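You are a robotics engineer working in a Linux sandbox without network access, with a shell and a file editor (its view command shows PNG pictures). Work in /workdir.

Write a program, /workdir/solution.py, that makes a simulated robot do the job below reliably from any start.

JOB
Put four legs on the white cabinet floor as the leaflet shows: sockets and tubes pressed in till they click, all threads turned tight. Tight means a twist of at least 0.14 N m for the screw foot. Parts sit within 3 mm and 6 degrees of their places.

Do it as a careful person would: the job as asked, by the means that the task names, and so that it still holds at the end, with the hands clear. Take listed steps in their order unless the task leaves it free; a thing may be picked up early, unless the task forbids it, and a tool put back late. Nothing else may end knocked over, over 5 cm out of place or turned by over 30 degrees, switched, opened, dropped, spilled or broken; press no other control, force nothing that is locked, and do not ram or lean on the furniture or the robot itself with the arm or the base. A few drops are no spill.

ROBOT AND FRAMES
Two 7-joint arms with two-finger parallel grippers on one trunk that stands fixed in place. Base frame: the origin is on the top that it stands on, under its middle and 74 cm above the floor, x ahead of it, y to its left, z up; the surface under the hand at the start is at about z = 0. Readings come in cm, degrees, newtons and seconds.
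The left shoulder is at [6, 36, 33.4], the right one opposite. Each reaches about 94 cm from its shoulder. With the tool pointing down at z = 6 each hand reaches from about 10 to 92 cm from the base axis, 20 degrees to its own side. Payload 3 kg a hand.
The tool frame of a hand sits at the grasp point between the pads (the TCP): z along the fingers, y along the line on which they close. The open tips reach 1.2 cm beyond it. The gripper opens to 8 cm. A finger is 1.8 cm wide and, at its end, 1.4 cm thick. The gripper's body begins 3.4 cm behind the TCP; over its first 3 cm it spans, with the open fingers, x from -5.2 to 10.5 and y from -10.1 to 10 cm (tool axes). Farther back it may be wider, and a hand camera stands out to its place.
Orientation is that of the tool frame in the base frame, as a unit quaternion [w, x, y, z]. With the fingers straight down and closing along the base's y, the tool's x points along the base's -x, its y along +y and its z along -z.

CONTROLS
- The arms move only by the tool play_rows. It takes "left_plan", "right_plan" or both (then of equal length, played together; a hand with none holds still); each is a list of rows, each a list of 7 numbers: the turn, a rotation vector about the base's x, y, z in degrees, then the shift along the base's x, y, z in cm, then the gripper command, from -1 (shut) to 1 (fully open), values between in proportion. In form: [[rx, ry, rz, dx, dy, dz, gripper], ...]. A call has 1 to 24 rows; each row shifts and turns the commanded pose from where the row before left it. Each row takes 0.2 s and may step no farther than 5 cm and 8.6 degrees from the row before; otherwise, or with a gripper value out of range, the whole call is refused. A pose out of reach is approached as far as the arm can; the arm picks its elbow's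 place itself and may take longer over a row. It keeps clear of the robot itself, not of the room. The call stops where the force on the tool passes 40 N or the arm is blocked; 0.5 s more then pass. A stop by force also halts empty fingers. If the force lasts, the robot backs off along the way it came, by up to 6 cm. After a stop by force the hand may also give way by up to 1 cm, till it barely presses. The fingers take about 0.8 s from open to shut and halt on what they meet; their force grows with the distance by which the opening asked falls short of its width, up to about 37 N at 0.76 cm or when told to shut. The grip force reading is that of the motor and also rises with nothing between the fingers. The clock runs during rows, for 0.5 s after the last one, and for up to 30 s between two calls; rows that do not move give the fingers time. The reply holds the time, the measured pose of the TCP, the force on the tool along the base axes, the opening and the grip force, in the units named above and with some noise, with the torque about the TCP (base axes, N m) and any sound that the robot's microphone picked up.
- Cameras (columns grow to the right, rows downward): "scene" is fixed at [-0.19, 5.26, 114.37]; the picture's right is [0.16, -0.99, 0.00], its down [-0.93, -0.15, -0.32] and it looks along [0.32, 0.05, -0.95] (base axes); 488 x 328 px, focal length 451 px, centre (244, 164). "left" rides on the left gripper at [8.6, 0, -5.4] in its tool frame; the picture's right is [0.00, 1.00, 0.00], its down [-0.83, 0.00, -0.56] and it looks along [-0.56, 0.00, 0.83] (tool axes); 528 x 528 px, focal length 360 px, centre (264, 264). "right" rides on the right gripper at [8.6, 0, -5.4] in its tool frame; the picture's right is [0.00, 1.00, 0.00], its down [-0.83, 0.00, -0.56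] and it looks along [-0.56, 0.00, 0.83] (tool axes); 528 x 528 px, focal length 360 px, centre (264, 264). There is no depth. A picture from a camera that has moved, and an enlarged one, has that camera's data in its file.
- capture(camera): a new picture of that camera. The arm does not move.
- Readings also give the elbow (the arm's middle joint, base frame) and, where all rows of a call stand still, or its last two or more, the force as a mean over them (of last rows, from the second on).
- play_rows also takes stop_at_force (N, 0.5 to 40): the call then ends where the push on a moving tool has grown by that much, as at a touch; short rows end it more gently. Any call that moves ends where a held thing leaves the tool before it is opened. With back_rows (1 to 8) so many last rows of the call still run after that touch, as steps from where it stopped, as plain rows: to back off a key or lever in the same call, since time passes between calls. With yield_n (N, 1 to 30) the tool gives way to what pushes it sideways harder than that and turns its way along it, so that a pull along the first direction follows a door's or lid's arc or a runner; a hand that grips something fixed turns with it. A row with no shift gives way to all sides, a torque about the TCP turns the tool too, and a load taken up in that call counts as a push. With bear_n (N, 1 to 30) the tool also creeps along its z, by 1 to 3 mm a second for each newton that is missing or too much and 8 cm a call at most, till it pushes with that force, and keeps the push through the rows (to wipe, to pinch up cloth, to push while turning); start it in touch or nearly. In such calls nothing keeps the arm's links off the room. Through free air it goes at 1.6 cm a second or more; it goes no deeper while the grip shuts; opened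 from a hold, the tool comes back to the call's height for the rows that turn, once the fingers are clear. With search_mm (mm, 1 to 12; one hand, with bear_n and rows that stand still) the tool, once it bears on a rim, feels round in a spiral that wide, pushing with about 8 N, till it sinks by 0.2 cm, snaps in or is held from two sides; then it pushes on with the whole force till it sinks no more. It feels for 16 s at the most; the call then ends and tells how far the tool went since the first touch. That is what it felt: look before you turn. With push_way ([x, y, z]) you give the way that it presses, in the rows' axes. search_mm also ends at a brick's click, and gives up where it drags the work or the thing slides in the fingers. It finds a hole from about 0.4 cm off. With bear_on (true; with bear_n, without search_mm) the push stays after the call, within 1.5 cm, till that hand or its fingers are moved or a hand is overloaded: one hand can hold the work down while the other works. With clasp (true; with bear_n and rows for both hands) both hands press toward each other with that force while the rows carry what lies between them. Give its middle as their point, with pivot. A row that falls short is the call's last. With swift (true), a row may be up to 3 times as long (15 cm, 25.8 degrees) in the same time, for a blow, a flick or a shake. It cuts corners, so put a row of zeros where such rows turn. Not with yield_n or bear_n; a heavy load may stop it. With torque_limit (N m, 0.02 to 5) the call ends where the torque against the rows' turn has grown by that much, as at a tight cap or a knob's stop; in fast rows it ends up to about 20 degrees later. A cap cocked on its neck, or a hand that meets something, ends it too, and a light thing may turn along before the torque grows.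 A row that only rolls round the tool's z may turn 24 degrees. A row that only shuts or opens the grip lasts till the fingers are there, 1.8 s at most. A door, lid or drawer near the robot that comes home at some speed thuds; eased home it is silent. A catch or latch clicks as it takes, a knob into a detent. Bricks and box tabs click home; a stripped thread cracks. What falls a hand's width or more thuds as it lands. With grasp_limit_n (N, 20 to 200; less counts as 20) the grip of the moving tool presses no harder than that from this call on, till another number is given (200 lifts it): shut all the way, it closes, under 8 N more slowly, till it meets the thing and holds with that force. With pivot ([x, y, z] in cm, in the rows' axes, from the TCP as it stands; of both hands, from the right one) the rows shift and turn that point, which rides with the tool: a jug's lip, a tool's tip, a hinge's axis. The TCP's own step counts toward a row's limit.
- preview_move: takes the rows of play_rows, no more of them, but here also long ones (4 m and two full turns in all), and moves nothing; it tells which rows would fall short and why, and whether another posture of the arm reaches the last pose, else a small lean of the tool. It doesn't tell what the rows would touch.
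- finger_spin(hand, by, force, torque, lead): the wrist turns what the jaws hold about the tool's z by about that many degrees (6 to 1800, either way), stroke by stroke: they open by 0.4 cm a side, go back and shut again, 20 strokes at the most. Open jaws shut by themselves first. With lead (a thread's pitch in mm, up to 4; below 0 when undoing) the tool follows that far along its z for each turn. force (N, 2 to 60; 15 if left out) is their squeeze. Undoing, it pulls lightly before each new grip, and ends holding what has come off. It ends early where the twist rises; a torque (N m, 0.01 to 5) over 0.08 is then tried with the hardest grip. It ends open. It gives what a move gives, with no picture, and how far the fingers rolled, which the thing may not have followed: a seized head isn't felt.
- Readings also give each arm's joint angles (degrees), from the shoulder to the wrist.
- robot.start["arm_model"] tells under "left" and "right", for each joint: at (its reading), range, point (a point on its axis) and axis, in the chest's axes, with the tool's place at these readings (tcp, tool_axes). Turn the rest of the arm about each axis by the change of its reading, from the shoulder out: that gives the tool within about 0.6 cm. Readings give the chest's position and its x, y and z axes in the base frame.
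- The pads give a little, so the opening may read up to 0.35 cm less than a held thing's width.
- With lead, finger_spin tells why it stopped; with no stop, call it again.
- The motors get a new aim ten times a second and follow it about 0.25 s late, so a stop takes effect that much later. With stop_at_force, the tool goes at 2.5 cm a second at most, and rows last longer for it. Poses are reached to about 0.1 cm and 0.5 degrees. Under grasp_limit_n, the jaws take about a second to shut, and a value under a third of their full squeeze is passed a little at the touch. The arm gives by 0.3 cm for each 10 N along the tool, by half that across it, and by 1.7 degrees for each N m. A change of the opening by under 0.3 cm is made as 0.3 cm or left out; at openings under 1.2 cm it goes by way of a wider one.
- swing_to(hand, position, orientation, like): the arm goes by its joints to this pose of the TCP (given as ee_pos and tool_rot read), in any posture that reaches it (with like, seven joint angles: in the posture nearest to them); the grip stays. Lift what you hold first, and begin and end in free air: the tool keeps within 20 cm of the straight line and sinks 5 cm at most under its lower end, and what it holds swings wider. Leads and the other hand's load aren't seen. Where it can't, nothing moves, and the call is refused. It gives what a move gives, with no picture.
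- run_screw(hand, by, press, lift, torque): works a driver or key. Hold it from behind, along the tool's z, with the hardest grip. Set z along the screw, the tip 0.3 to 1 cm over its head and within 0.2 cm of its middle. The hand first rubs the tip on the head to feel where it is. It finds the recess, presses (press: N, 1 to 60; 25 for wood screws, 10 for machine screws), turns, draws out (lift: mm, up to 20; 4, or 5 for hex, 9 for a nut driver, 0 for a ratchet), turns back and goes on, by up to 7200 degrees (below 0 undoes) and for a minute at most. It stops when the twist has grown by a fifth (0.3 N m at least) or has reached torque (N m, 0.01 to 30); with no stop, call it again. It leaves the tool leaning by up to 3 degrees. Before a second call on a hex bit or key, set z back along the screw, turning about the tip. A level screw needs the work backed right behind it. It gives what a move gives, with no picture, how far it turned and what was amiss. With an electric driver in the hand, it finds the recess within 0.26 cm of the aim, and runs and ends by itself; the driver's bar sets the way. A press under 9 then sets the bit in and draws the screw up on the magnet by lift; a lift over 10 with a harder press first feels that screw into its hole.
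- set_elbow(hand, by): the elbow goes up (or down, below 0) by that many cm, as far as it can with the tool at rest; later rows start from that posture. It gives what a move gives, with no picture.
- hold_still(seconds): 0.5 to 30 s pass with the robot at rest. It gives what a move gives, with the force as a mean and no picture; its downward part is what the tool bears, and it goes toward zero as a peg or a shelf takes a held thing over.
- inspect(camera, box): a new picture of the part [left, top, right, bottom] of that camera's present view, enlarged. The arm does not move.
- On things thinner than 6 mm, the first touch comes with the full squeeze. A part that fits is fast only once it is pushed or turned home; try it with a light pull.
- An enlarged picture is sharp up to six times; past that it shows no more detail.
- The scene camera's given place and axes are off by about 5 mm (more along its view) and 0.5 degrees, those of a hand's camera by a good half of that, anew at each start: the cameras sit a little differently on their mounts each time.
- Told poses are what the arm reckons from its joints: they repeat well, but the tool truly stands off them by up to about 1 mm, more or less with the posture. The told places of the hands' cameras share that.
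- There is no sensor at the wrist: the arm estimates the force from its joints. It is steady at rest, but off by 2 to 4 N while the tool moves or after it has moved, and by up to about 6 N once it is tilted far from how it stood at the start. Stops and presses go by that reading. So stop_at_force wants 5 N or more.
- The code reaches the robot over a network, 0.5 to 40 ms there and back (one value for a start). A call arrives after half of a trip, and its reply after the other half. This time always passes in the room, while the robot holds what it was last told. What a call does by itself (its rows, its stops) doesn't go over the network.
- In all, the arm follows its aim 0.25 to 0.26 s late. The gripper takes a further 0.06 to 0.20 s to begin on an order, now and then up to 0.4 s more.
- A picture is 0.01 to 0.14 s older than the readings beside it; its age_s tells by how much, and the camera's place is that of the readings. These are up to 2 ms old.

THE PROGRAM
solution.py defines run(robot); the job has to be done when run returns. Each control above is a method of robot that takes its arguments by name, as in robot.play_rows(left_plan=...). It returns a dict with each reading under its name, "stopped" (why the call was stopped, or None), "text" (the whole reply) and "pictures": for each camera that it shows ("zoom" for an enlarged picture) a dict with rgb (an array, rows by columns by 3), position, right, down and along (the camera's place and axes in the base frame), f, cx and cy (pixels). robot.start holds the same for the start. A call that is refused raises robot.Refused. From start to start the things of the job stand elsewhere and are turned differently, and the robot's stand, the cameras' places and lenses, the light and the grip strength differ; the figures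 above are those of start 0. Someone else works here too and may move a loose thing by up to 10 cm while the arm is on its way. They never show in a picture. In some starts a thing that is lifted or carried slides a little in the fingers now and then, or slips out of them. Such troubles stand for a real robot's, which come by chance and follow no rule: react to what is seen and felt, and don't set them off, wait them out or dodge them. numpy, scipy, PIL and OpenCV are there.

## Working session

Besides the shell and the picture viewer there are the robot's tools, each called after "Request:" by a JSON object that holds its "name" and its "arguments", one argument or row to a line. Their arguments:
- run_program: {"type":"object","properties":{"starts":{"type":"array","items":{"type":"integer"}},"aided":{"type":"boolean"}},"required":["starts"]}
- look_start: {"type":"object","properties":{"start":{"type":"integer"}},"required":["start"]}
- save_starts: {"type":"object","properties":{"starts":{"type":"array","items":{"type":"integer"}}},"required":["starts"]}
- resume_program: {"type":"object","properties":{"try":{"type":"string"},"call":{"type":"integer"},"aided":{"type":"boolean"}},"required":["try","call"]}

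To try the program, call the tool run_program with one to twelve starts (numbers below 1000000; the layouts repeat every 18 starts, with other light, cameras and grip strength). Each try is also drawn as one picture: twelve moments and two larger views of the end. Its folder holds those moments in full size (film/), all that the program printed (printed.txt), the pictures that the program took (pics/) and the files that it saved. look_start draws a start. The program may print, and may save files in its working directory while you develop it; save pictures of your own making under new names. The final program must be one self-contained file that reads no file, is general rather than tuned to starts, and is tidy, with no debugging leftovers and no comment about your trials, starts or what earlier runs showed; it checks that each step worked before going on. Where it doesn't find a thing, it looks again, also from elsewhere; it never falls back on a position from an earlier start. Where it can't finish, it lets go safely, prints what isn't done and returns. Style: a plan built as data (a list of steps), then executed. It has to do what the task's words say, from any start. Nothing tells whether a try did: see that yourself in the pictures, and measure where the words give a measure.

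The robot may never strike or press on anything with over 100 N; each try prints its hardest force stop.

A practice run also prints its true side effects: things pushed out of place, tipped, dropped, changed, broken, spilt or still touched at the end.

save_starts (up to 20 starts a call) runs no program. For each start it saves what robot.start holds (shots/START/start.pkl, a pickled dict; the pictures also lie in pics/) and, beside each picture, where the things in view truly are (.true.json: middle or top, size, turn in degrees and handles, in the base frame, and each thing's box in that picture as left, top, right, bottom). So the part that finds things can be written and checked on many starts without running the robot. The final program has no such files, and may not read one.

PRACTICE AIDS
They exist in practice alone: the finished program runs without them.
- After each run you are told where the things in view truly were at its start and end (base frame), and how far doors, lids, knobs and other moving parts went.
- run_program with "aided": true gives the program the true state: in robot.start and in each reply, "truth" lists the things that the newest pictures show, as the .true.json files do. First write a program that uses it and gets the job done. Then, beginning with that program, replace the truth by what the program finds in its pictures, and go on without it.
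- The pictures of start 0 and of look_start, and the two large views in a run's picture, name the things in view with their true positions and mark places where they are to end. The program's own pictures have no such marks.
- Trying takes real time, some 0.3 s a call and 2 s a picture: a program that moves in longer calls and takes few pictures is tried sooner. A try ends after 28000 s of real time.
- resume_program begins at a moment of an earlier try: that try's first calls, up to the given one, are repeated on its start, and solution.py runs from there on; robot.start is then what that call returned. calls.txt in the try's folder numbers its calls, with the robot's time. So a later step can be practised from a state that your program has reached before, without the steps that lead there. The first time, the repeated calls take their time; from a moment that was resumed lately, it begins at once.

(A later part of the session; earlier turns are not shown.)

```bash
cd /workdir && ls && md5sum solution.py solution_069.py && ls src && diff -r src src_bak069 | head -300
```

```text
__pycache__
a.txt
a2.txt
b.txt
b2.txt
build.py
c0.txt
c1.txt
d0.txt
d1.txt
dev
e1.py
e10.py
e11.py
e12.py
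e13.py
e14.py
e2.py
e3.py
e4.py
e5.py
e6.py
e7.py
e8.py
e9.py
ed.py
edges.pkl
glare.pkl
mkresume.py
mont.py
p0.txt
p1.txt
pics
piv.pkl
piv2_0.pkl
piv2_1.pkl
runs
shots
show.sh
solution.py
solution_033.py
solution_042.py
solution_052.py
solution_063.py
solution_069.py
src
src_033
src_bak024
src_bak027
src_bak031
src_bak032
src_bak038
src_bak040
src_bak041
src_bak042
src_bak052
src_bak060
src_bak063
src_bak069
src_pretidy
start0
t.py
t1.py
t2.py
t_170.py
t_281.py
t_290.py
t_290b.py
t_290c.py
t_290d.py
t_290e.py
t_290f.py
t_324.py
t_all.sh
t_bias.py
t_carry.py
t_choice.py
t_close.py
t_col.py
t_cov.py
t_dims.py
t_drop.py
t_drop2.py
t_dry.py
t_dry18.py
t_edge.py
t_edge2.py
t_edge3.py
t_far.py
t_fin.py
t_floor.py
t_floor2.py
t_floor3.py
t_glare.py
t_glare2.py
t_held.py
t_ins.py
t_kin.py
t_leaf.py
t_leaf2.py
t_leaf3.py
t_mem.py
t_mem2.py
t_moves.py
t_park.py
t_piv.py
t_piv2.py
t_piv3.py
t_piv4.py
t_plan.py
t_reach.py
t_reg.py
t_retry.py
t_scenes.py
t_short.py
t_slip.py
t_soft.py
t_soft2.py
t_soft_sum.py
t_steps.py
t_sun.py
t_sun2.py
t_sun3.py
t_surv.py
t_surv2.py
t_tube.py
t_why.py
t_yaw.py
t_yaw2.py
tab.py
y0.pkl
y1.pkl
0afff0445ed96b807d1d1c062dfc6751  solution.py
0afff0445ed96b807d1d1c062dfc6751  solution_069.py
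a_geometry.py
b_kit.py
c_body.py
d_arm.py
e_sight.py
f_parts.py
g_grasps.py
h_looking.py
i_skills.py
j_plan.py
diff -r src/b_kit.py src_bak069/b_kit.py
70d69
< # The leaflet leans back on a stand: its face, a bound for what is behind that, and its base.
72,73c71,72
<     box((-0.1, 0.1), (-21, 21), (-long, 0)).moved(pose((5.65, 0, 26.5), turn(Y, lean)))
<     for long, lean in ((30.6, 30.0), (26.8, -8.6))] + [box((-9.7, 9.7), (-21, 21), (-0.1, 0.2))])
---
>     box((-0.1, 0.1), (-21, 21), (-28.2, 0)).moved(pose((0, 0, 26.5), turn(Y, lean)))
>     for lean in (20.0, -20.0)] + [box((-9.7, 9.7), (-21, 21), (-0.1, 0.2))])
diff -r src/d_arm.py src_bak069/d_arm.py
189c189
<                 clearance(CAMERA_POST + self.leaflet, links, reach=11) - sizes - 2,
---
>                 clearance(CAMERA_POST, links, reach=11) - sizes - 2,
diff -r src/f_parts.py src_bak069/f_parts.py
9,10d8
< BLUR = 4.0      # so many pixels of a dark part's border may take on the ground's colour
< SEEN = 0.25     # the least quality of a fit that counts as a part
133,134c131
<         inward = max(0.3, BLUR / outline.scale) * outline.across
<         pixels = outline.view.project(place_points(where, outline.points - inward))
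---
>         pixels = outline.view.project(place_points(where, outline.points - 0.3 * outline.across))
266c263
< def find_parts(views, xs, ys, furniture, known=(), expected=(), least=SEEN):
---
> def find_parts(views, xs, ys, furniture, known=(), expected=()):
285c282
<         if part.quality > least and not any(overlap(part, other) for other in [*found, *known]):
---
>         if part.quality > 0.25 and not any(overlap(part, other) for other in [*found, *known]):
diff -r src/h_looking.py src_bak069/h_looking.py
125c125
< def note_parts(space, views, least=SEEN):
---
> def note_parts(space, views):
132c132
<     space.parts = fitted + find_parts(views, xs, ys, space.furniture, fitted, space.loose(), least)
---
>     space.parts = fitted + find_parts(views, xs, ys, space.furniture, fitted, space.loose())
140d139
<     note_parts(space, views, least=0.0)     # now the faintest sign of a part is worth a look
142,143c141,142
<                       key=lambda part: abs(part.quality - SEEN))
<     for part in doubtful[:3]:
---
>                       key=lambda part: part.quality)
>     for part in doubtful[:2]:
```

```bash
cd /workdir && cat build.py && cat dev/trace.py && sed -n 100,175p src/h_looking.py && python build.py dev/trace.py && wc -l solution.py
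```

```text
import sys,glob
def lib(): return ''.join(open(f).read() for f in sorted(glob.glob('/workdir/src/*.py')))
if __name__=='__main__':
    open('/workdir/solution.py','w').write(lib()+''.join('\n\n'+open(f).read() for f in sys.argv[1:]))
import pickle, time, sys, traceback, faulthandler
faulthandler.enable(open('fault.txt','w'))
np.set_printoptions(suppress=True,precision=2,linewidth=200)
T={'t':0,'views':[],'n':0,'truth':[],'f':None,'depth':0}
def log(*a):
    if T['f'] is None: T['f']=open('log.txt','w')
    print('%6.1f %s'%(T['t'],' '*T['depth']),*a,file=T['f'],flush=True)
def pd(p): return '%s %s t%d q%.2f'%(p.kind.name,p.middle,round(tilt_of(p.pose)),p.quality)
def td(p):
    ts=[t for t in T['truth'] if t['name'].endswith(p.kind.name)]
    if not ts: return ''
    t=min(ts,key=lambda t:np.linalg.norm(p.middle-t['centre']))
    return 'err %s tilt %.1f/%s'%(p.middle-t['centre'],tilt_of(p.pose),t['tilt'])
def gd(g):
    if not g: return '-'
    if g.stroke is not None: return '%s %s SHOVE c%.1f by %s from %s'%(g.arm.name,pd(g.part),g.cost,g.stroke,(g.part.pose@g.tool)[:3,3]-g.part.middle)
    W=g.part.pose@g.tool; G=np.linalg.inv(g.hold); k=np.hypot(*G[:2,3])/max(np.hypot(*G[:2,2]),1e-6) if np.hypot(*G[:2,2])>0.01 else .3
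    return '%s %s %s c%.1f w%.1f z%.1f s%.1f p%d slant%d o%.1f'%(g.arm.name,pd(g.part),'fit' if g.fitting else 'ASIDE',g.cost,g.width,G[2,3]+k*G[2,2],k-.3,round(angle_between(G[:3,2],-UP)*np.sign(G[2,0]+1e-6)),round(angle_between(W[:3,2],-UP)),g.opening)
_call=Arm.call
def call(self,control,**k):
    r=_call(self,control,**k); T['t']=r.get('time',T['t']); T['n']+=1
    ex=[l for l in r.get('text','').splitlines() if l.startswith(('heard','stopped','fingers','strokes')) or 'since' in l]
    opts={a:b for a,b in k.items() if a not in('left_plan','right_plan','hand','position','orientation','like','seconds')}
    if control=='finger_spin': log('spin',self.name,self.joints.round(),self.tool[2,3].round(2),[l[:110] for l in r['text'].splitlines() if 'roll' in l][:1])
    elif ex or r.get('stopped'):
        log('.',control[:6],list(opts.values())[:2],self.tool[:3,3],'F',np.array(r[self.name+'_ft_force']),'o%.2f'%self.opening,[e.replace('the force on the tool changed by as much as was asked','felt').replace('tool went since the first touch','went').split(';')[0][:70] for e in ex] or r.get('stopped') or '')
    return r
Arm.call=call
_sw=Arm.swing
def swing(self,q):
    q0=self.joints; ok=_sw(self,q); T['n']+=ok
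    if not ok: log('REFUSED',q0.round(),q.round())
    elif self.chain.apart(self.joints,q)>9: log('OFF POSTURE',self.joints.round(),q.round())
    return ok
Arm.swing=swing
def snapshot(space):
    S=lambda s:s and (s.pose,s.half,s.rounding)
    return dict(floor=space.floor,bench=S(space.bench),screen=S(space.screen),furniture=[S(s) for s in space.furniture],leaflet=[S(s) for s in space.leaflet],misses=list(space.misses),
        parts=[(p.kind.name,p.pose.copy(),p.fitted,p.quality) for p in space.parts],
        arms=[dict(joints=a.joints,tool=a.tool,opening=a.opening,camera_error=a.camera_error,white=a.white,hold=a.hold,gripped=a.gripped,grip=a.grip,load=space.parts.index(a.load) if a.load in space.parts else None) for a in space.arms])
_read=Arm.read
def read(self,reply):
    for l in reply.get('text','').splitlines():
        if 'leant' in l or 'blocked' in l: log('LEANT',l[:110],self.joints.round() if hasattr(self,'joints') else '','->',np.round(reply[self.name+'_joint angles']),'view',len(T['views'])-1)
    return _read(self,reply)
Arm.read=read
class Spy:
    def __init__(s,r): s.r=r
    def __getattr__(s,n): return getattr(s.r,n)
    def capture(s,**k):
        r=s.r.capture(**k); T['n']+=1; T['truth']=r.get('truth') or []; T['pic']={a:b for a,b in r['pictures'][k['camera']].items() if a!='rgb'}; return r
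_take=take_view
def take_view(space,arm):
    v=_take(space,arm); v.k=len(T['views'])
    T['views'].append(dict(by=sys._getframe(1).f_code.co_name,arm=arm.name,pic=T['pic'],truth=T['truth'],state=snapshot(space),t=T['t'],n=T['n']))
    return v
def wrap(name,before=None,after=None):
    f=globals()[name]
    def g(*a,**k):
        if before: log(name,before(*a,**k))
        t0=time.process_time(); T['depth']+=1
        try: r=f(*a,**k)
        except Setback as e:
            if not hasattr(e,'told'): e.told=1; log('SETBACK in',name,':',e,'view',len(T['views'])-1,'call',T['n'])
            raise
        finally: T['depth']-=1
        if after: log(name,'->',after(r,*a,**k),'(%.1fs cpu)'%(time.process_time()-t0))
        return r
    globals()[name]=g
    for s in PLAN:
        if s.action is f: s.action=g
        s.arguments=tuple(g if x is f else x for x in s.arguments)
wrap('note_parts',after=lambda r,space,views,**k:'views %s\n'%[v.k for v in views]+'\n'.join('            '+pd(p) for p in space.loose()))
wrap('calibrate',after=lambda r,views,fl:(r[0][:3,3],len(r[1]),np.std(r[1]).round(2)))
wrap('next_grasp',after=lambda r,*a:gd(r))
wrap('recognise',after=lambda r,space,part,views:(r,[v.k for v in views],pd(part),td(part),'last %.2f'%fit(part,views[-1:],space.things(but=part),reaches=(0.2,))[1]))
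wrap('reach_for')
_bf=best_fits
def best_fits(*a,**k):
    T['fits']=_bf(*a,**k); return T['fits']
_ff=follow_floor
def follow_floor(space,views):
    before=space.floor; _ff(space,views); P,q=T['fits'][0]; e=place_points(P-before,HOLES)
    log('FLOOR','MOVED'*(space.floor is not before),'q',np.array([q for _,q in T['fits']]),'xy %.2f z %.2f'%(length(e[:,:2]).max(),np.abs(e[:,2]).max()),'at',P[:3,3],'tilt %.1f'%tilt_of(P),'legs',place_points(P,LEG_PLACES).tolist() and ' '.join(map(str,place_points(P,LEG_PLACES))))
_mv=Arm.move
def move(self,goal,*a,**k):
    r=_mv(self,goal,*a,**k); who=sys._getframe(1).f_code.co_name
    if who=='ease': log('EASE',self.joints.round())
    elif not r and not self.is_at(goal,0.45): log('SHORT',who,self.name,difference(self.tool,goal)[0],self.joints.round())
    return r
Arm.move=move
_ot=Arm.open_to
def open_to(self,w):
    _ot(self,w)
    if w==0: log('shut o%.2f'%self.opening)
Arm.open_to=open_to
wrap('pick_up',before=lambda space,g:gd(g),after=lambda r,space,g:'o%.2f'%g.arm.opening)
def lad(r,space,arm):
    T['views'][-1]['hold']=arm.hold
    v=T['last']; return 'SLID '*(arm.gripped is arm.hold)+'v%d moved %.2f hold %s axis %s q%.2f %s'%(len(T['views'])-1,r,arm.hold[:3,3],arm.hold[:3,2],fit(arm.load,[v],space.things(),reaches=(0.2,),by_colour=False)[1],td(arm.load))
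_t2=take_view
def take_view(space,arm):
    T['last']=_t2(space,arm); T['views'][-1]['by']=sys._getframe(1).f_code.co_name; return T['last']
wrap('look_at_load',after=lad)
wrap('shove',before=lambda space,g:gd(g)); wrap('carry'); wrap('lay_aside',before=lambda *a:'',after=lambda r,*a:'')
_db=draw_back
def draw_back(arm,opening):
    if arm.load: log('let go',pd(arm.load),'tool',arm.tool[:3,3]); T['views'][-1].setdefault('letgo',[]).append((arm.tool,arm.hold))
    _db(arm,opening)
wrap('put_in',after=lambda r,*a:(r.fitted,pd(r)))
wrap('check_in_place',after=lambda r,space,part,places,views:([v.k for v in views],pd(part),np.array(offsets_from(places,part.pose)),td(part)))
wrap('press_home',before=lambda *a:''); wrap('screw_tight',before=lambda *a:'')
wrap('fit_part',before=lambda space,kind,leg,f:'======== %s %s call %d'%(kind.name,leg,T['n']))
_of=offsets_from
def offsets_from(places,where):
    r=_of(places,where)
    if sys._getframe(1).f_code.co_name=='sits_right': log('final',where[:3,3],np.array(r),'q%.2f'%sys._getframe(1).f_locals['quality'])
    return r
wrap('check_leg',before=lambda *a:'',after=lambda *a:'ok'); wrap('survey',before=lambda *a:'')
wrap('take_bearings',after=lambda r,space:(space.bench.low,space.bench.high))
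_run=run
def run(robot):
    try: _run(Spy(robot))
    except Exception: log(traceback.format_exc()); print(traceback.format_exc())
    finally:
        pickle.dump(dict(start={k:v for k,v in robot.start.items() if k!='pictures'},views=T['views']),open('trace.pkl','wb'))

def assembly(space):
    """The floor's face with its holes and with what is fitted to it, as one shape."""
    face = box(*np.outer(FLOOR.half[:2], (-1, 1)), (-0.01, 0))
    holes = [cylinder(HOLE_RADIUS, (-0.01, 0), x, y) for x, y, _ in HOLES]
    legs = [solid.moved(pose((part.middle - space.floor[:3, 3]) @ space.floor[:3, :3]))
            for part in space.fitted() for solid in part.kind.solids[:2]]
    return Kind('floor', [face, *holes, *legs], round=False, dark=False)


def follow_floor(space, views):
    """Keep track of the floor, for a part that binds in it may have lifted or dragged it."""
    showing = [view for view in views if view.shows(space.floor[:3, 3])]
    occluders = [solid for part in space.loose() for solid in part.solids()]
    fits = functools.partial(best_fits, assembly(space), showing, occluders, doubt=FLOOR_DOUBT)
    starts = shifted(space.floor, level_grid((-4, 5), (-4, 5), 0, 2).reshape(-1, 3))
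    for reaches, count in (((1.2,), 6), ((1.2, 0.6), 3), ((0.6, 0.3), 2)):
        starts = [start for start, _ in fits(starts, reaches=reaches)[:count]]
    floor, quality = fits([space.floor, *starts], reaches=(0.3, 0.2))[0]
    moved = length(place_points(floor - space.floor, HOLES)).max()
    if quality > BORNE_OUT + 0.2 and moved > 0.4:
        place_floor(space, floor)
        rate(views, space)


def note_parts(space, views, least=SEEN):
    """Replace what is known of the loose parts by what some views of the bench show.

    The answer tells whether the whole kit is accounted for.
    """
    fitted = space.fitted()
    xs, ys, _ = np.transpose([space.bench.low, space.bench.high])
    space.parts = fitted + find_parts(views, xs, ys, space.furniture, fitted, space.loose(), least)
    return all(sum(part.kind is kind for part in space.parts) >= len(LEGS) for kind in KINDS)


def take_stock(space, views):
    """Note the parts; if the kit does not add up, look closely at the least certain ones too."""
    if note_parts(space, views):
        return True
    note_parts(space, views, least=0.0)     # now the faintest sign of a part is worth a look
    doubtful = sorted((part for part in space.loose() if part.quality < 2 * BORNE_OUT),
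                      key=lambda part: abs(part.quality - SEEN))
    for part in doubtful[:3]:
        with contextlib.suppress(Setback):
            views = views + look_closely(space, space.arm_by(part.middle), part)
    return bool(doubtful) and note_parts(space, views)


def survey(space):
    """Look over the whole bench anew, and again from elsewhere while a part is missing."""
    for spread in (3, 7, 9):
        arms = sorted(space.arms, key=lambda arm: -np.abs(arm.joints - PARKED).max())
        views = [view for arm in arms for view in sweep(space, arm, spread)]
        follow_floor(space, views)
        if take_stock(space, views):
            break


def views_round(space, arm, part, elevations):
    """Close views of a part from ever new sides, looking down at one of some angles."""
    around = turn(UP, np.arange(0.0, 360, 30))
    sides = (around[:, None] @ turn(Y, -np.array(elevations, float)) @ X).reshape(-1, 3)
    lines = part.middle + sides[:, None] * np.linspace(4, CLOSE_RANGE, 11)[:, None]
    costs = 3 * (3 - clearance(space.obstacles(but=part), lines, reach=3).min(1))
    while space.aim_camera(arm, lines[:, -1], part.middle, costs):
        view = take_view(space, arm)
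        yield view
        costs = costs + np.maximum(0, 45 - angle_between(sides, view.eye - part.middle)) / 4
    raise Setback(f'the {part.kind.name} lies where it cannot be looked at')


def look_closely(space, arm, part):
    """Two views of a part from different sides."""
    return list(itertools.islice(views_round(space, arm, part, (52, 70)), 2))

2434 solution.py
```

Request:
{"name": "run_program", "arguments": {
  "starts": [290,324,376,257,261,1,16,17,303,312,331,355],
  "aided": true
}}

```text
start 290: the program ran to its end; ended at 1753 s after 840 calls; force stops 1, the hardest at 42 N; side effects: none; picture: runs/075_start290/film.png
truly, at the start (base frame, cm): leg socket middle [23.0, 26.5, 3.8], turned -90.0 degrees; leg socket middle [25.6, 44.5, 3.6], turned -88.0 degrees; leg socket middle [24.9, -44.0, 2.0], turned -74.0 degrees; leg socket middle [26.3, -30.7, 3.8], turned 33.0 degrees; leg tube middle [34.9, 30.7, 3.2], turned -144.0 degrees; leg tube middle [16.7, 49.4, 1.7], turned 49.0 degrees; leg tube middle [2.1, -22.6, 1.7], turned -162.0 degrees; leg tube middle [37.8, -30.7, 3.2], turned 157.0 degrees; screw foot middle [41.7, 26.5, 3.8], turned -90.0 degrees; screw foot middle [46.0, 34.0, 3.8], turned -25.0 degrees; screw foot middle [41.7, -22.5, 3.8], turned -90.0 degrees; screw foot middle [49.4, -40.1, 1.9], turned 55.0 degrees; leg leaflet middle [60.7, 0.2, 13.3], turned -92.0 degrees; cabinet floor middle [28.7, 2.0, 2.4], turned -90.0 degrees; leg kit board middle [30.5, 2.0, 1.8], turned -90.0 degrees
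truly, at the end (base frame, cm): leg socket middle [36.2, 13.5, 4.3], turned -90.0 degrees; leg socket middle [21.2, -9.5, 4.3], turned -90.0 degrees; leg socket middle [21.2, 13.5, 4.3], turned -90.0 degrees; leg socket middle [36.2, -9.5, 4.3], turned 90.0 degrees; leg tube middle [36.2, -9.5, 8.3], turned 110.0 degrees; leg tube middle [21.2, 13.5, 8.3], turned 73.0 degrees; leg tube middle [36.2, 13.5, 8.3], turned -129.0 degrees; screw foot middle [36.2, 13.5, 11.7], turned -102.0 degrees; screw foot middle [21.2, 13.5, 11.7], turned 51.0 degrees; screw foot middle [36.2, -9.5, 11.7], turned -89.0 degrees; screw foot middle [21.2, -9.5, 11.7], turned -101.0 degrees
Setback in "press in the near right tube": the tube slipped out of the fingers.
All four legs are fitted and tight.

start 324: the program ran to its end; ended at 1771 s after 876 calls; force stops 1, the hardest at 40 N; side effects: none; picture: runs/075_start324/film.png
truly, at the start (base frame, cm): leg socket middle [28.0, 36.5, 3.8], turned -90.0 degrees; leg socket middle [30.6, 54.7, 3.6], turned -80.0 degrees; leg socket middle [28.0, -12.5, 3.8], turned -90.0 degrees; leg socket middle [21.6, -31.5, 2.8], turned -142.0 degrees; leg tube middle [39.7, 41.2, 3.2], turned -91.0 degrees; leg tube middle [49.4, 52.1, 3.2], turned -163.0 degrees; leg tube middle [35.3, -8.2, 3.2], turned 72.0 degrees; leg tube middle [38.0, -30.7, 3.2], turned 117.0 degrees; screw foot middle [46.7, 36.5, 3.8], turned -90.0 degrees; screw foot middle [50.4, 44.5, 3.8], turned -137.0 degrees; screw foot middle [49.9, -8.6, 3.8], turned 95.0 degrees; screw foot middle [47.2, -27.0, 3.8], turned 122.0 degrees; leg leaflet middle [65.4, 14.8, 13.3], turned -90.0 degrees; cabinet floor middle [33.7, 12.0,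 2.4], turned -90.0 degrees; leg kit board middle [35.5, 12.0, 1.8], turned -90.0 degrees
truly, at the end (base frame, cm): leg socket middle [41.2, 23.5, 4.3], turned -90.0 degrees; leg socket middle [26.2, 0.5, 4.3], turned -90.0 degrees; leg socket middle [41.2, 0.5, 4.3], turned -90.0 degrees; leg socket middle [26.2, 23.5, 4.3], turned -90.0 degrees; leg tube middle [26.2, 23.5, 8.3], turned -120.0 degrees; leg tube middle [41.2, 0.5, 8.3], turned 85.0 degrees; leg tube middle [26.2, 0.5, 8.3], turned -56.0 degrees; leg tube middle [41.2, 23.5, 8.3], turned -121.0 degrees; screw foot middle [41.2, 23.5, 11.7], turned -57.0 degrees; screw foot middle [26.2, 0.5, 11.7], turned 170.0 degrees; screw foot middle [41.2, 0.5, 11.7], turned 125.0 degrees; screw foot middle [26.2, 23.5, 11.7], turned 167.0 degrees
Setback in "press in the far left socket": the socket slipped out of the fingers.
Setback in "press in the far left socket": the socket slipped out of the fingers.
Setback in "screw in the near right foot": the foot slipped out of the fingers.
All four legs are fitted and tight.

start 376: the program ran to its end; ended at 1494 s after 673 calls; force stops 0; side effects: none; picture: runs/075_start376/film.png
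truly, at the start (base frame, cm): leg socket middle [28.0, 36.5, 3.8], turned -90.0 degrees; leg socket middle [28.0, 47.0, 3.8], turned -90.0 degrees; leg socket middle [18.0, -22.4, 2.8], turned 16.0 degrees; leg socket middle [30.8, -29.9, 2.9], turned -7.0 degrees; leg tube middle [38.0, 36.5, 5.6], turned -90.0 degrees; leg tube middle [63.5, 40.2, 1.7], turned 8.0 degrees; leg tube middle [38.0, -12.5, 5.6], turned -90.0 degrees; leg tube middle [39.2, -27.0, 3.2], turned 71.0 degrees; screw foot middle [45.2, 32.4, 3.8], turned -180.0 degrees; screw foot middle [49.2, 51.4, 3.8], turned 174.0 degrees; screw foot middle [46.7, -12.5, 3.8], turned -90.0 degrees; screw foot middle [48.1, -29.7, 3.8], turned 131.0 degrees; leg leaflet middle [65.4, 10.5, 13.3], turned -91.0 degrees; cabinet floor middle [33.7, 12.0, 2.4], turned -90.0 degrees; leg kit board middle [35.5, 12.0, 1.8], turned -90.0 degrees
truly, at the end (base frame, cm): leg socket middle [41.2, 23.5, 4.3], turned -90.0 degrees; leg socket middle [26.2, 0.5, 4.3], turned -90.0 degrees; leg socket middle [26.2, 23.5, 4.3], turned -90.0 degrees; leg socket middle [41.2, 0.5, 4.3], turned -90.0 degrees; leg tube middle [41.2, 23.5, 8.3], turned -105.0 degrees; leg tube middle [41.2, 0.5, 8.3], turned -75.0 degrees; leg tube middle [26.2, 23.5, 8.3], turned -73.0 degrees; screw foot middle [41.2, 23.5, 11.7], turned -163.0 degrees; screw foot middle [26.2, 0.5, 11.7], turned 85.0 degrees; screw foot middle [41.2, 0.5, 11.7], turned -60.0 degrees; screw foot middle [26.2, 23.5, 11.7], turned 166.0 degrees
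All four legs are fitted and tight.

start 257: the program ran to its end; ended at 1571 s after 729 calls; force stops 0; side effects: none; picture: runs/075_start257/film.png
truly, at the start (base frame, cm): leg socket middle [28.0, 26.5, 3.8], turned -90.0 degrees; leg socket middle [29.8, 44.9, 2.8], turned 6.0 degrees; leg socket middle [18.4, -27.6, 2.8], turned -112.0 degrees; leg socket middle [28.6, -40.3, 2.8], turned 39.0 degrees; leg tube middle [38.5, 33.0, 3.2], turned 87.0 degrees; leg tube middle [22.6, 43.2, 3.2], turned 30.0 degrees; leg tube middle [38.0, -22.5, 5.6], turned -90.0 degrees; leg tube middle [38.0, -33.0, 5.6], turned -90.0 degrees; screw foot middle [42.8, 25.6, 3.8], turned -162.0 degrees; screw foot middle [44.5, 42.9, 3.8], turned -77.0 degrees; screw foot middle [46.7, -22.5, 3.8], turned -90.0 degrees; screw foot middle [49.6, -40.4, 3.8], turned -13.0 degrees; leg leaflet middle [65.5, 2.1, 13.3], turned -93.0 degrees; cabinet floor middle [33.7, 2.0, 2.4], turned -90.0 degrees; leg kit board middle [35.5, 2.0, 1.8], turned -90.0 degrees
truly, at the end (base frame, cm): leg socket middle [41.2, -9.5, 4.3], turned -90.0 degrees; leg socket middle [26.2, 13.5, 4.3], turned 90.0 degrees; leg socket middle [26.2, -9.5, 4.3], turned -90.0 degrees; leg socket middle [41.2, 13.5, 4.3], turned 90.0 degrees; leg tube middle [41.2, 13.5, 8.3], turned -121.0 degrees; leg tube middle [26.2, -9.5, 8.3], turned 90.0 degrees; leg tube middle [26.2, 13.5, 8.3], turned -103.0 degrees; leg tube middle [41.2, -9.5, 8.3], turned -75.0 degrees; screw foot middle [26.2, 13.5, 11.7], turned -158.0 degrees; screw foot middle [26.2, -9.5, 11.7], turned -121.0 degrees; screw foot middle [41.2, 13.5, 11.7], turned -76.0 degrees; screw foot middle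 [41.2, -9.5, 11.7], turned 64.0 degrees
All four legs are fitted and tight.

start 261: the program ran to its end; ended at 1462 s after 649 calls; force stops 0; side effects: none; picture: runs/075_start261/film.png
truly, at the start (base frame, cm): leg socket middle [28.0, 26.5, 3.8], turned -90.0 degrees; leg socket middle [28.0, 37.0, 3.8], turned -90.0 degrees; leg socket middle [26.1, -43.0, 2.0], turned -95.0 degrees; leg socket middle [20.3, -27.0, 2.9], turned 75.0 degrees; leg tube middle [42.3, 33.3, 3.2], turned -13.0 degrees; leg tube middle [34.6, 43.9, 3.2], turned -57.0 degrees; leg tube middle [42.7, -26.6, 3.2], turned -7.0 degrees; leg tube middle [52.7, -47.2, 1.7], turned 147.0 degrees; screw foot middle [46.7, 26.5, 3.8], turned -90.0 degrees; screw foot middle [51.1, 37.0, 3.8], turned 22.0 degrees; screw foot middle [46.7, -22.5, 3.8], turned -90.0 degrees; screw foot middle [54.0, -52.6, 2.3], turned 173.0 degrees; leg leaflet middle [63.3, 6.8, 13.3], turned -90.0 degrees; cabinet floor middle [33.7, 2.0, 2.4], turned -90.0 degrees; leg kit board middle [35.5, 2.0, 1.8], turned -90.0 degrees
truly, at the end (base frame, cm): leg socket middle [41.2, -9.5, 4.3], turned -90.0 degrees; leg socket middle [41.2, 13.5, 4.3], turned -90.0 degrees; leg socket middle [26.2, 13.5, 4.3], turned -90.0 degrees; leg socket middle [26.2, -9.5, 4.3], turned 90.0 degrees; leg tube middle [26.2, -9.5, 8.3], turned -75.0 degrees; leg tube middle [41.2, -9.5, 8.3], turned -121.0 degrees; leg tube middle [26.2, 13.5, 8.3], turned -116.0 degrees; leg tube middle [41.2, 13.5, 8.3], turned -71.0 degrees; screw foot middle [26.2, 13.5, 11.7], turned -104.0 degrees; screw foot middle [41.2, -9.5, 11.7], turned -51.0 degrees; screw foot middle [41.2, 13.5, 11.7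], turned -48.0 degrees; screw foot middle [26.2, -9.5, 11.7], turned 108.0 degrees
All four legs are fitted and tight.

start 1: the program ran to its end; ended at 1602 s after 745 calls; force stops 0; side effects: none; picture: runs/075_start1/film.png
truly, at the start (base frame, cm): leg socket middle [28.0, 36.5, 3.8], turned -90.0 degrees; leg socket middle [28.0, 47.0, 3.8], turned -90.0 degrees; leg socket middle [31.2, -18.3, 3.5], turned -115.0 degrees; leg socket middle [19.6, -22.7, 2.8], turned 114.0 degrees; leg tube middle [38.0, 36.5, 5.6], turned -90.0 degrees; leg tube middle [46.8, 53.1, 3.2], turned 73.0 degrees; leg tube middle [39.3, -17.3, 3.2], turned 75.0 degrees; leg tube middle [39.9, -27.0, 3.2], turned 86.0 degrees; screw foot middle [49.9, 37.1, 3.8], turned 11.0 degrees; screw foot middle [50.8, 45.8, 3.8], turned 81.0 degrees; screw foot middle [46.1, -9.3, 3.8], turned -10.0 degrees; screw foot middle [61.5, -25.4, 2.3], turned -67.0 degrees; leg leaflet middle [65.3, 18.6, 13.3], turned -88.0 degrees; leg kit board middle [35.5, 12.0, 1.8], turned -90.0 degrees; cabinet floor middle [33.7, 12.0, 2.4], turned -90.0 degrees
truly, at the end (base frame, cm): leg socket middle [26.2, 23.5, 4.3], turned -90.0 degrees; leg socket middle [26.2, 0.5, 4.3], turned -90.0 degrees; leg socket middle [41.2, 0.5, 4.3], turned -90.0 degrees; leg socket middle [41.2, 23.5, 4.3], turned 90.0 degrees; leg tube middle [41.2, 0.5, 8.3], turned -165.0 degrees; leg tube middle [26.2, 23.5, 8.3], turned -81.0 degrees; leg tube middle [41.2, 23.5, 8.3], turned -167.0 degrees; screw foot middle [26.2, 23.5, 11.7], turned -135.0 degrees; screw foot middle [41.2, 23.5, 11.7], turned 38.0 degrees; screw foot middle [41.2, 0.5, 11.7], turned 6.0 degrees;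 screw foot middle [26.2, 0.5, 11.7], turned 60.0 degrees
Setback in "press in the far left socket": the socket slipped out of the fingers.
All four legs are fitted and tight.

start 16: the program ran to its end; ended at 1445 s after 671 calls; force stops 0; side effects: none; picture: runs/075_start16/film.png
truly, at the start (base frame, cm): leg socket middle [28.0, 36.5, 3.8], turned -90.0 degrees; leg socket middle [28.0, 47.0, 3.8], turned -90.0 degrees; leg socket middle [18.0, -22.4, 2.8], turned 16.0 degrees; leg socket middle [30.8, -29.9, 2.9], turned -7.0 degrees; leg tube middle [38.0, 36.5, 5.6], turned -90.0 degrees; leg tube middle [63.5, 40.2, 1.7], turned 8.0 degrees; leg tube middle [38.0, -12.5, 5.6], turned -90.0 degrees; leg tube middle [39.2, -27.0, 3.2], turned 71.0 degrees; screw foot middle [45.2, 32.4, 3.8], turned -180.0 degrees; screw foot middle [49.2, 51.4, 3.8], turned 174.0 degrees; screw foot middle [46.7, -12.5, 3.8], turned -90.0 degrees; screw foot middle [48.1, -29.7, 3.8], turned 131.0 degrees; leg leaflet middle [65.4, 10.5, 13.3], turned -91.0 degrees; cabinet floor middle [33.7, 12.0, 2.4], turned -90.0 degrees; leg kit board middle [35.5, 12.0, 1.8], turned -90.0 degrees
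truly, at the end (base frame, cm): leg socket middle [41.2, 23.5, 4.3], turned -90.0 degrees; leg socket middle [26.2, 0.5, 4.3], turned -90.0 degrees; leg socket middle [26.2, 23.5, 4.3], turned -90.0 degrees; leg socket middle [41.2, 0.5, 4.3], turned -90.0 degrees; leg tube middle [41.2, 23.5, 8.3], turned -120.0 degrees; leg tube middle [41.2, 0.5, 8.3], turned -75.0 degrees; leg tube middle [26.2, 23.5, 8.3], turned -73.0 degrees; screw foot middle [26.2, 23.5, 11.7], turned -160.0 degrees; screw foot middle [26.2, 0.5, 11.7], turned 84.0 degrees; screw foot middle [41.2, 0.5, 11.7], turned -87.0 degrees; screw foot middle [41.2, 23.5, 11.7], turned 131.0 degrees
All four legs are fitted and tight.

start 17: the program ran to its end; ended at 1519 s after 700 calls; force stops 1, the hardest at 43 N; side effects: none; picture: runs/075_start17/film.png
truly, at the start (base frame, cm): leg socket middle [28.0, 36.5, 3.8], turned -90.0 degrees; leg socket middle [28.0, 47.0, 3.8], turned -90.0 degrees; leg socket middle [24.5, -16.2, 3.5], turned 75.0 degrees; leg socket middle [22.4, -25.7, 3.5], turned -158.0 degrees; leg tube middle [38.0, 36.5, 5.6], turned -90.0 degrees; leg tube middle [46.6, 52.3, 3.2], turned -42.0 degrees; leg tube middle [33.8, -8.2, 3.2], turned 167.0 degrees; leg tube middle [38.0, -23.0, 5.6], turned -90.0 degrees; screw foot middle [46.7, 36.5, 3.8], turned -90.0 degrees; screw foot middle [62.2, 45.2, 2.3], turned 41.0 degrees; screw foot middle [45.7, -19.5, 3.8], turned 62.0 degrees; screw foot middle [41.6, -30.5, 3.8], turned -37.0 degrees; leg leaflet middle [64.5, 12.2, 13.3], turned -89.0 degrees; cabinet floor middle [33.7, 12.0, 2.4], turned -90.0 degrees; leg kit board middle [35.5, 12.0, 1.8], turned -90.0 degrees
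truly, at the end (base frame, cm): leg socket middle [41.2, 0.5, 4.3], turned -90.0 degrees; leg socket middle [26.2, 23.5, 4.3], turned -90.0 degrees; leg socket middle [41.2, 23.5, 4.3], turned -90.0 degrees; leg socket middle [26.2, 0.5, 4.3], turned 90.0 degrees; leg tube middle [41.2, 23.5, 8.3], turned -120.0 degrees; leg tube middle [26.2, 23.5, 8.3], turned -60.0 degrees; leg tube middle [26.2, 0.5, 8.3], turned -20.0 degrees; leg tube middle [41.2, 0.5, 8.3], turned -75.0 degrees; screw foot middle [41.2, 23.5, 11.7], turned -59.0 degrees; screw foot middle [26.2, 0.5, 11.7], turned 110.0 degrees; screw foot middle [41.2, 0.5, 11.7], turned 63.0 degrees; screw foot middle [26.2, 23.5, 11.7], turned -28.0 degrees
All four legs are fitted and tight.

start 303: the program ran to its end; ended at 1559 s after 713 calls; force stops 2, the hardest at 42 N; side effects: none; picture: runs/075_start303/film.png
truly, at the start (base frame, cm): leg socket middle [28.0, 36.5, 3.8], turned -90.0 degrees; leg socket middle [30.1, 55.2, 2.8], turned 166.0 degrees; leg socket middle [23.8, -13.0, 3.8], turned -2.0 degrees; leg socket middle [21.2, -24.5, 3.5], turned -6.0 degrees; leg tube middle [43.8, 42.2, 3.2], turned 119.0 degrees; leg tube middle [39.8, -18.1, 3.2], turned 58.0 degrees; leg tube middle [48.5, -28.4, 3.2], turned 137.0 degrees; screw foot middle [46.7, 36.5, 3.8], turned -90.0 degrees; screw foot middle [49.4, 54.3, 3.8], turned 173.0 degrees; screw foot middle [47.2, -17.6, 3.8], turned -41.0 degrees; screw foot middle [39.3, -28.7, 3.8], turned 90.0 degrees; leg leaflet middle [65.5, 14.3, 13.3], turned -88.0 degrees; cabinet floor middle [33.7, 12.0, 2.4], turned -90.0 degrees; leg kit board middle [35.5, 12.0, 1.8], turned -90.0 degrees
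truly, at the end (base frame, cm): leg socket middle [26.2, 23.5, 4.3], turned -90.0 degrees; leg socket middle [41.2, 23.5, 4.3], turned 90.0 degrees; leg socket middle [41.2, 0.5, 4.3], turned 90.0 degrees; leg socket middle [26.2, 0.5, 4.3], turned -90.0 degrees; leg tube middle [26.2, 23.5, 8.3], turned -132.0 degrees; leg tube middle [41.2, 23.5, 8.3], turned -133.0 degrees; screw foot middle [41.2, 23.5, 11.7], turned -74.0 degrees; screw foot middle [26.2, 0.5, 11.7], turned 100.0 degrees; screw foot middle [41.2, 0.5, 11.7], turned -41.0 degrees; screw foot middle [26.2, 23.5, 11.7], turned 60.0 degrees
All four legs are fitted and tight.

start 312: the program ran to its end; ended at 2147 s after 1102 calls; force stops 2, the hardest at 44 N; side effects: none; picture: runs/075_start312/film.png
truly, at the start (base frame, cm): leg socket middle [28.0, 31.5, 3.8], turned -90.0 degrees; leg socket middle [28.0, 42.0, 3.8], turned -90.0 degrees; leg socket middle [27.5, -37.1, 2.8], turned 36.0 degrees; leg socket middle [27.6, -23.3, 3.5], turned 115.0 degrees; leg tube middle [38.0, 31.5, 5.6], turned -90.0 degrees; leg tube middle [25.2, 48.8, 3.2], turned 95.0 degrees; leg tube middle [38.0, -17.5, 5.6], turned -90.0 degrees; leg tube middle [43.8, -34.0, 3.2], turned -116.0 degrees; screw foot middle [46.7, 31.5, 3.8], turned -90.0 degrees; screw foot middle [40.0, 58.4, 2.3], turned -56.0 degrees; screw foot middle [43.7, -20.1, 3.8], turned 0.0 degrees; screw foot middle [50.8, -28.7, 3.8], turned 113.0 degrees; leg leaflet middle [65.5, 2.2, 13.3], turned -89.0 degrees; cabinet floor middle [33.7, 7.0, 2.4], turned -90.0 degrees; leg kit board middle [35.5, 7.0, 1.8], turned -90.0 degrees
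truly, at the end (base frame, cm): leg socket middle [41.2, -4.5, 4.3], turned -90.0 degrees; leg socket middle [26.2, 18.5, 4.3], turned -90.0 degrees; leg socket middle [26.2, -4.5, 4.3], turned -90.0 degrees; leg socket middle [41.2, 18.5, 4.3], turned 90.0 degrees; leg tube middle [41.2, 18.5, 8.3], turned -90.0 degrees; leg tube middle [26.2, -4.5, 8.3], turned -88.0 degrees; leg tube middle [41.2, -4.5, 8.3], turned -74.0 degrees; leg tube middle [26.2, 18.5, 8.3], turned -59.0 degrees; screw foot middle [26.2, 18.5, 11.7], turned -132.0 degrees; screw foot middle [26.2, -4.5, 11.7], turned 28.0 degrees; screw foot middle [41.2, 18.5, 11.7], turned 76.0 degrees; screw foot middle [41.2, -4.5, 11.7], turned -172.0 degrees
Setback in "press in the near right socket": the socket slipped out of the fingers.
Setback in "press in the near left tube": the tube did not go into its place.
Setback in "screw in the near right foot": the foot slipped out of the fingers.
Setback in "screw in the near right foot": a foot no longer lies where it was seen.
Setback in "screw in the near right foot": the foot slipped out of the fingers.
All four legs are fitted and tight.

start 331: the program ran to its end; ended at 1666 s after 807 calls; force stops 2, the hardest at 43 N; side effects: none; picture: runs/075_start331/film.png
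truly, at the start (base frame, cm): leg socket middle [28.0, 16.5, 3.8], turned -90.0 degrees; leg socket middle [33.4, 34.4, 3.6], turned -105.0 degrees; leg socket middle [19.4, -41.3, 3.6], turned 170.0 degrees; leg socket middle [24.6, -50.6, 3.6], turned 87.0 degrees; leg tube middle [48.7, 22.8, 3.2], turned -89.0 degrees; leg tube middle [38.0, 27.0, 5.6], turned -90.0 degrees; leg tube middle [26.3, -27.7, 3.2], turned -97.0 degrees; leg tube middle [38.0, -43.0, 5.6], turned -90.0 degrees; screw foot middle [45.3, 13.4, 3.8], turned 11.0 degrees; screw foot middle [49.5, 31.6, 3.8], turned 8.0 degrees; screw foot middle [49.9, -32.9, 3.8], turned -112.0 degrees; screw foot middle [42.4, -50.7, 3.8], turned 14.0 degrees; leg leaflet middle [64.6, -10.1, 13.3], turned -92.0 degrees
truly, at the end (base frame, cm): leg socket middle [41.2, -19.5, 4.3], turned -90.0 degrees; leg socket middle [41.2, 3.5, 4.3], turned -90.0 degrees; leg socket middle [26.2, -19.5, 4.3], turned -90.0 degrees; leg socket middle [26.2, 3.5, 4.3], turned 90.0 degrees; leg tube middle [41.2, 3.5, 8.3], turned -120.0 degrees; leg tube middle [26.2, -19.5, 8.3], turned 45.0 degrees; leg tube middle [26.2, 3.5, 8.3], turned -30.0 degrees; leg tube middle [41.2, -19.5, 8.3], turned -15.0 degrees; screw foot middle [41.2, -19.5, 11.7], turned -21.0 degrees; screw foot middle [26.2, 3.5, 11.7], turned -53.0 degrees; screw foot middle [41.2, 3.5, 11.7], turned -36.0 degrees; screw foot middle [26.2, -19.5, 11.7], turned 28.0 degrees
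Setback in "screw in the near left foot": the fingers did not close on the foot as planned.
All four legs are fitted and tight.

start 355: the program ran to its end; ended at 1472 s after 687 calls; force stops 0; side effects: none; picture: runs/075_start355/film.png
truly, at the start (base frame, cm): leg socket middle [28.0, 26.5, 3.8], turned -90.0 degrees; leg socket middle [28.0, 37.0, 3.8], turned -90.0 degrees; leg socket middle [20.7, -35.2, 3.5], turned -174.0 degrees; leg socket middle [36.4, -40.0, 2.8], turned -172.0 degrees; leg tube middle [42.3, 24.0, 3.2], turned -171.0 degrees; leg tube middle [46.5, 47.9, 2.4], turned -164.0 degrees; leg tube middle [38.0, -22.5, 5.6], turned -90.0 degrees; leg tube middle [38.0, -33.0, 5.6], turned -90.0 degrees; screw foot middle [39.5, 33.6, 3.8], turned -53.0 degrees; screw foot middle [30.7, 56.2, 2.3], turned 44.0 degrees; screw foot middle [46.7, -22.5, 3.8], turned -90.0 degrees; screw foot middle [49.8, -34.3, 3.8], turned 42.0 degrees; leg leaflet middle [64.7, -5.4, 13.3], turned -87.0 degrees; cabinet floor middle [33.7, 2.0, 2.4], turned -90.0 degrees; leg kit board middle [35.5, 2.0, 1.8], turned -90.0 degrees
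truly, at the end (base frame, cm): leg socket middle [41.2, -9.5, 4.3], turned -90.0 degrees; leg socket middle [41.2, 13.5, 4.3], turned -90.0 degrees; leg socket middle [26.2, -9.5, 4.3], turned 90.0 degrees; leg socket middle [26.2, 13.5, 4.3], turned -90.0 degrees; leg tube middle [26.2, -9.5, 8.3], turned -36.0 degrees; leg tube middle [26.2, 13.5, 8.3], turned 152.0 degrees; leg tube middle [41.2, -9.5, 8.3], turned -75.0 degrees; leg tube middle [41.2, 13.5, 8.3], turned -45.0 degrees; screw foot middle [26.2, 13.5, 11.7], turned -95.0 degrees; screw foot middle [26.2, -9.5, 11.7], turned -48.0 degrees; screw foot middle [41.2, -9.5, 11.7], turned -76.0 degrees; screw foot middle [41.2, 13.5, 11.7], turned 118.0 degrees
All four legs are fitted and tight.
```

```bash
cd /workdir && ls runs | tail -14 && grep -H -E "LEANT|SETBACK|REFUSED|OFF POSTURE|Traceback|MOVED|END cpu" runs/075_*/log.txt | cut -c1-260; cat t_leaf.py
```

```text
073_start290
074_start290
075_start1
075_start16
075_start17
075_start257
075_start261
075_start290
075_start303
075_start312
075_start324
075_start331
075_start355
075_start376
runs/075_start1/log.txt: 176.8    SETBACK in pick_up : the socket slipped out of the fingers view 26 call 112
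runs/075_start1/log.txt: 638.7     REFUSED [-66.  49.  82. 149. -71.  52. -91.] [-44.  50.  69. 152.  65.  49.  21.]
runs/075_start1/log.txt:1597.0  END cpu 122 views 134 ['VmHWM:\t  263276 kB']
runs/075_start16/log.txt:1441.0  END cpu 105 views 112 ['VmHWM:\t  264664 kB']
runs/075_start17/log.txt:1513.9  END cpu 114 views 119 ['VmHWM:\t  262040 kB']
runs/075_start257/log.txt: 217.0     REFUSED [  56.   63.   24.   68.  -31.   24. -174.] [ 56.  27.   6. 109.  33.  62.   7.]
runs/075_start257/log.txt: 217.0     REFUSED [  56.   63.   24.   68.  -31.   24. -174.] [ 56.  36.  10.  99.  17.  53. -38.]
runs/075_start257/log.txt:1567.4  END cpu 125 views 123 ['VmHWM:\t  263628 kB']
runs/075_start261/log.txt:1458.3  END cpu 112 views 113 ['VmHWM:\t  265552 kB']
runs/075_start290/log.txt: 648.0    SETBACK in pick_up : the tube slipped out of the fingers view 70 call 393
runs/075_start290/log.txt: 791.2     REFUSED [  96.    3.  -41.  150. -116.  -18.    0.] [ 15.   1.   6. 153. -16.  32.  37.]
runs/075_start290/log.txt: 791.2     REFUSED [  96.    3.  -41.  150. -116.  -18.    0.] [ 35.   1.  -6. 152. -41.  19.  28.]
runs/075_start290/log.txt: 791.2     REFUSED [  96.    3.  -41.  150. -116.  -18.    0.] [ 52.   2. -16. 151. -62.   9.  20.]
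runs/075_start290/log.txt:1748.8  END cpu 212 views 147 ['VmHWM:\t  266332 kB']
runs/075_start303/log.txt:1554.8  END cpu 114 views 119 ['VmHWM:\t  261964 kB']
runs/075_start312/log.txt: 297.2     SETBACK in carry : the socket slipped out of the fingers view 36 call 176
runs/075_start312/log.txt: 640.6    SETBACK in put_in : the tube did not go into its place view 80 call 386
runs/075_start312/log.txt:1552.5    SETBACK in pick_up : the foot slipped out of the fingers view 147 call 776
runs/075_start312/log.txt:1652.5     SETBACK in recognise : a foot no longer lies where it was seen view 168 call 843
runs/075_start312/log.txt:1761.8    SETBACK in pick_up : the foot slipped out of the fingers view 189 call 916
runs/075_start312/log.txt:2144.0  END cpu 244 views 231 ['VmHWM:\t  275700 kB']
runs/075_start324/log.txt: 164.0    SETBACK in pick_up : the socket slipped out of the fingers view 26 call 110
runs/075_start324/log.txt: 266.9    SETBACK in pick_up : the socket slipped out of the fingers view 47 call 182
runs/075_start324/log.txt:1416.3     SETBACK in carry : the foot slipped out of the fingers view 136 call 714
runs/075_start324/log.txt:1766.6  END cpu 184 views 173 ['VmHWM:\t  270188 kB']
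runs/075_start331/log.txt:1085.7    SETBACK in pick_up : the fingers did not close on the foot as planned view 97 call 559
runs/075_start331/log.txt:1662.1  END cpu 152 views 150 ['VmHWM:\t  293520 kB']
runs/075_start355/log.txt:1469.3  END cpu 122 views 117 ['VmHWM:\t  261912 kB']
runs/075_start376/log.txt:1489.8  END cpu 104 views 112 ['VmHWM:\t  262976 kB']
import pickle,glob,numpy as np
n=0
for f in sorted(glob.glob('runs/*/trace.pkl')):
    d=pickle.load(open(f,'rb')); seq=[(k,t['centre'],t['yaw']) for k,v in enumerate(d['views']) for t in (v['truth'] or []) if 'leaflet' in t['name']]
    if not seq: continue
    n+=1
    ch=[(b[0],a[1:],b[1:],d['views'][b[0]]['by']) for a,b in zip(seq,seq[1:]) if np.abs(np.subtract(a[1],b[1])).max()>0.15 or abs(a[2]-b[2])>1]
    if ch: print(f,ch[:3])
print(n,'aided runs')
```

```bash
cd /workdir && OMP_NUM_THREADS=1 python t_leaf.py; python build.py && md5sum solution.py && awk 'length>100' solution.py | wc -l; python -m pyflakes solution.py 2>&1 | head; grep -n -i -E "truth|open\(|pickle|debug|trial|start [0-9]" solution.py | head; wc -l solution.py; cp solution.py solution_076.py; cp -r src src_bak076
```

```text
runs/027_start16/trace.pkl [(97, ([65.4, 10.5, 13.3], -91.0), ([65.7, 8.2, 13.3], -94.0), 'view_from')]
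runs/032_start136/trace.pkl [(111, ([63.7, -0.4, 13.3], -90.0), ([63.1, 0.8, 13.3], -92.0), 'view_from')]
runs/061_start376/trace.pkl [(55, ([65.4, 10.5, 13.3], -91.0), ([65.4, 10.3, 13.3], -91.0), 'views_round')]
154 aided runs
201ebc78b430e52a147653170de2d342  solution.py
0
python3.13: No module named pyflakes
1613:def ways_into_the_open(space, part):
1630:    ways, costs, ground = ways_into_the_open(space, part)
2305 solution.py
```

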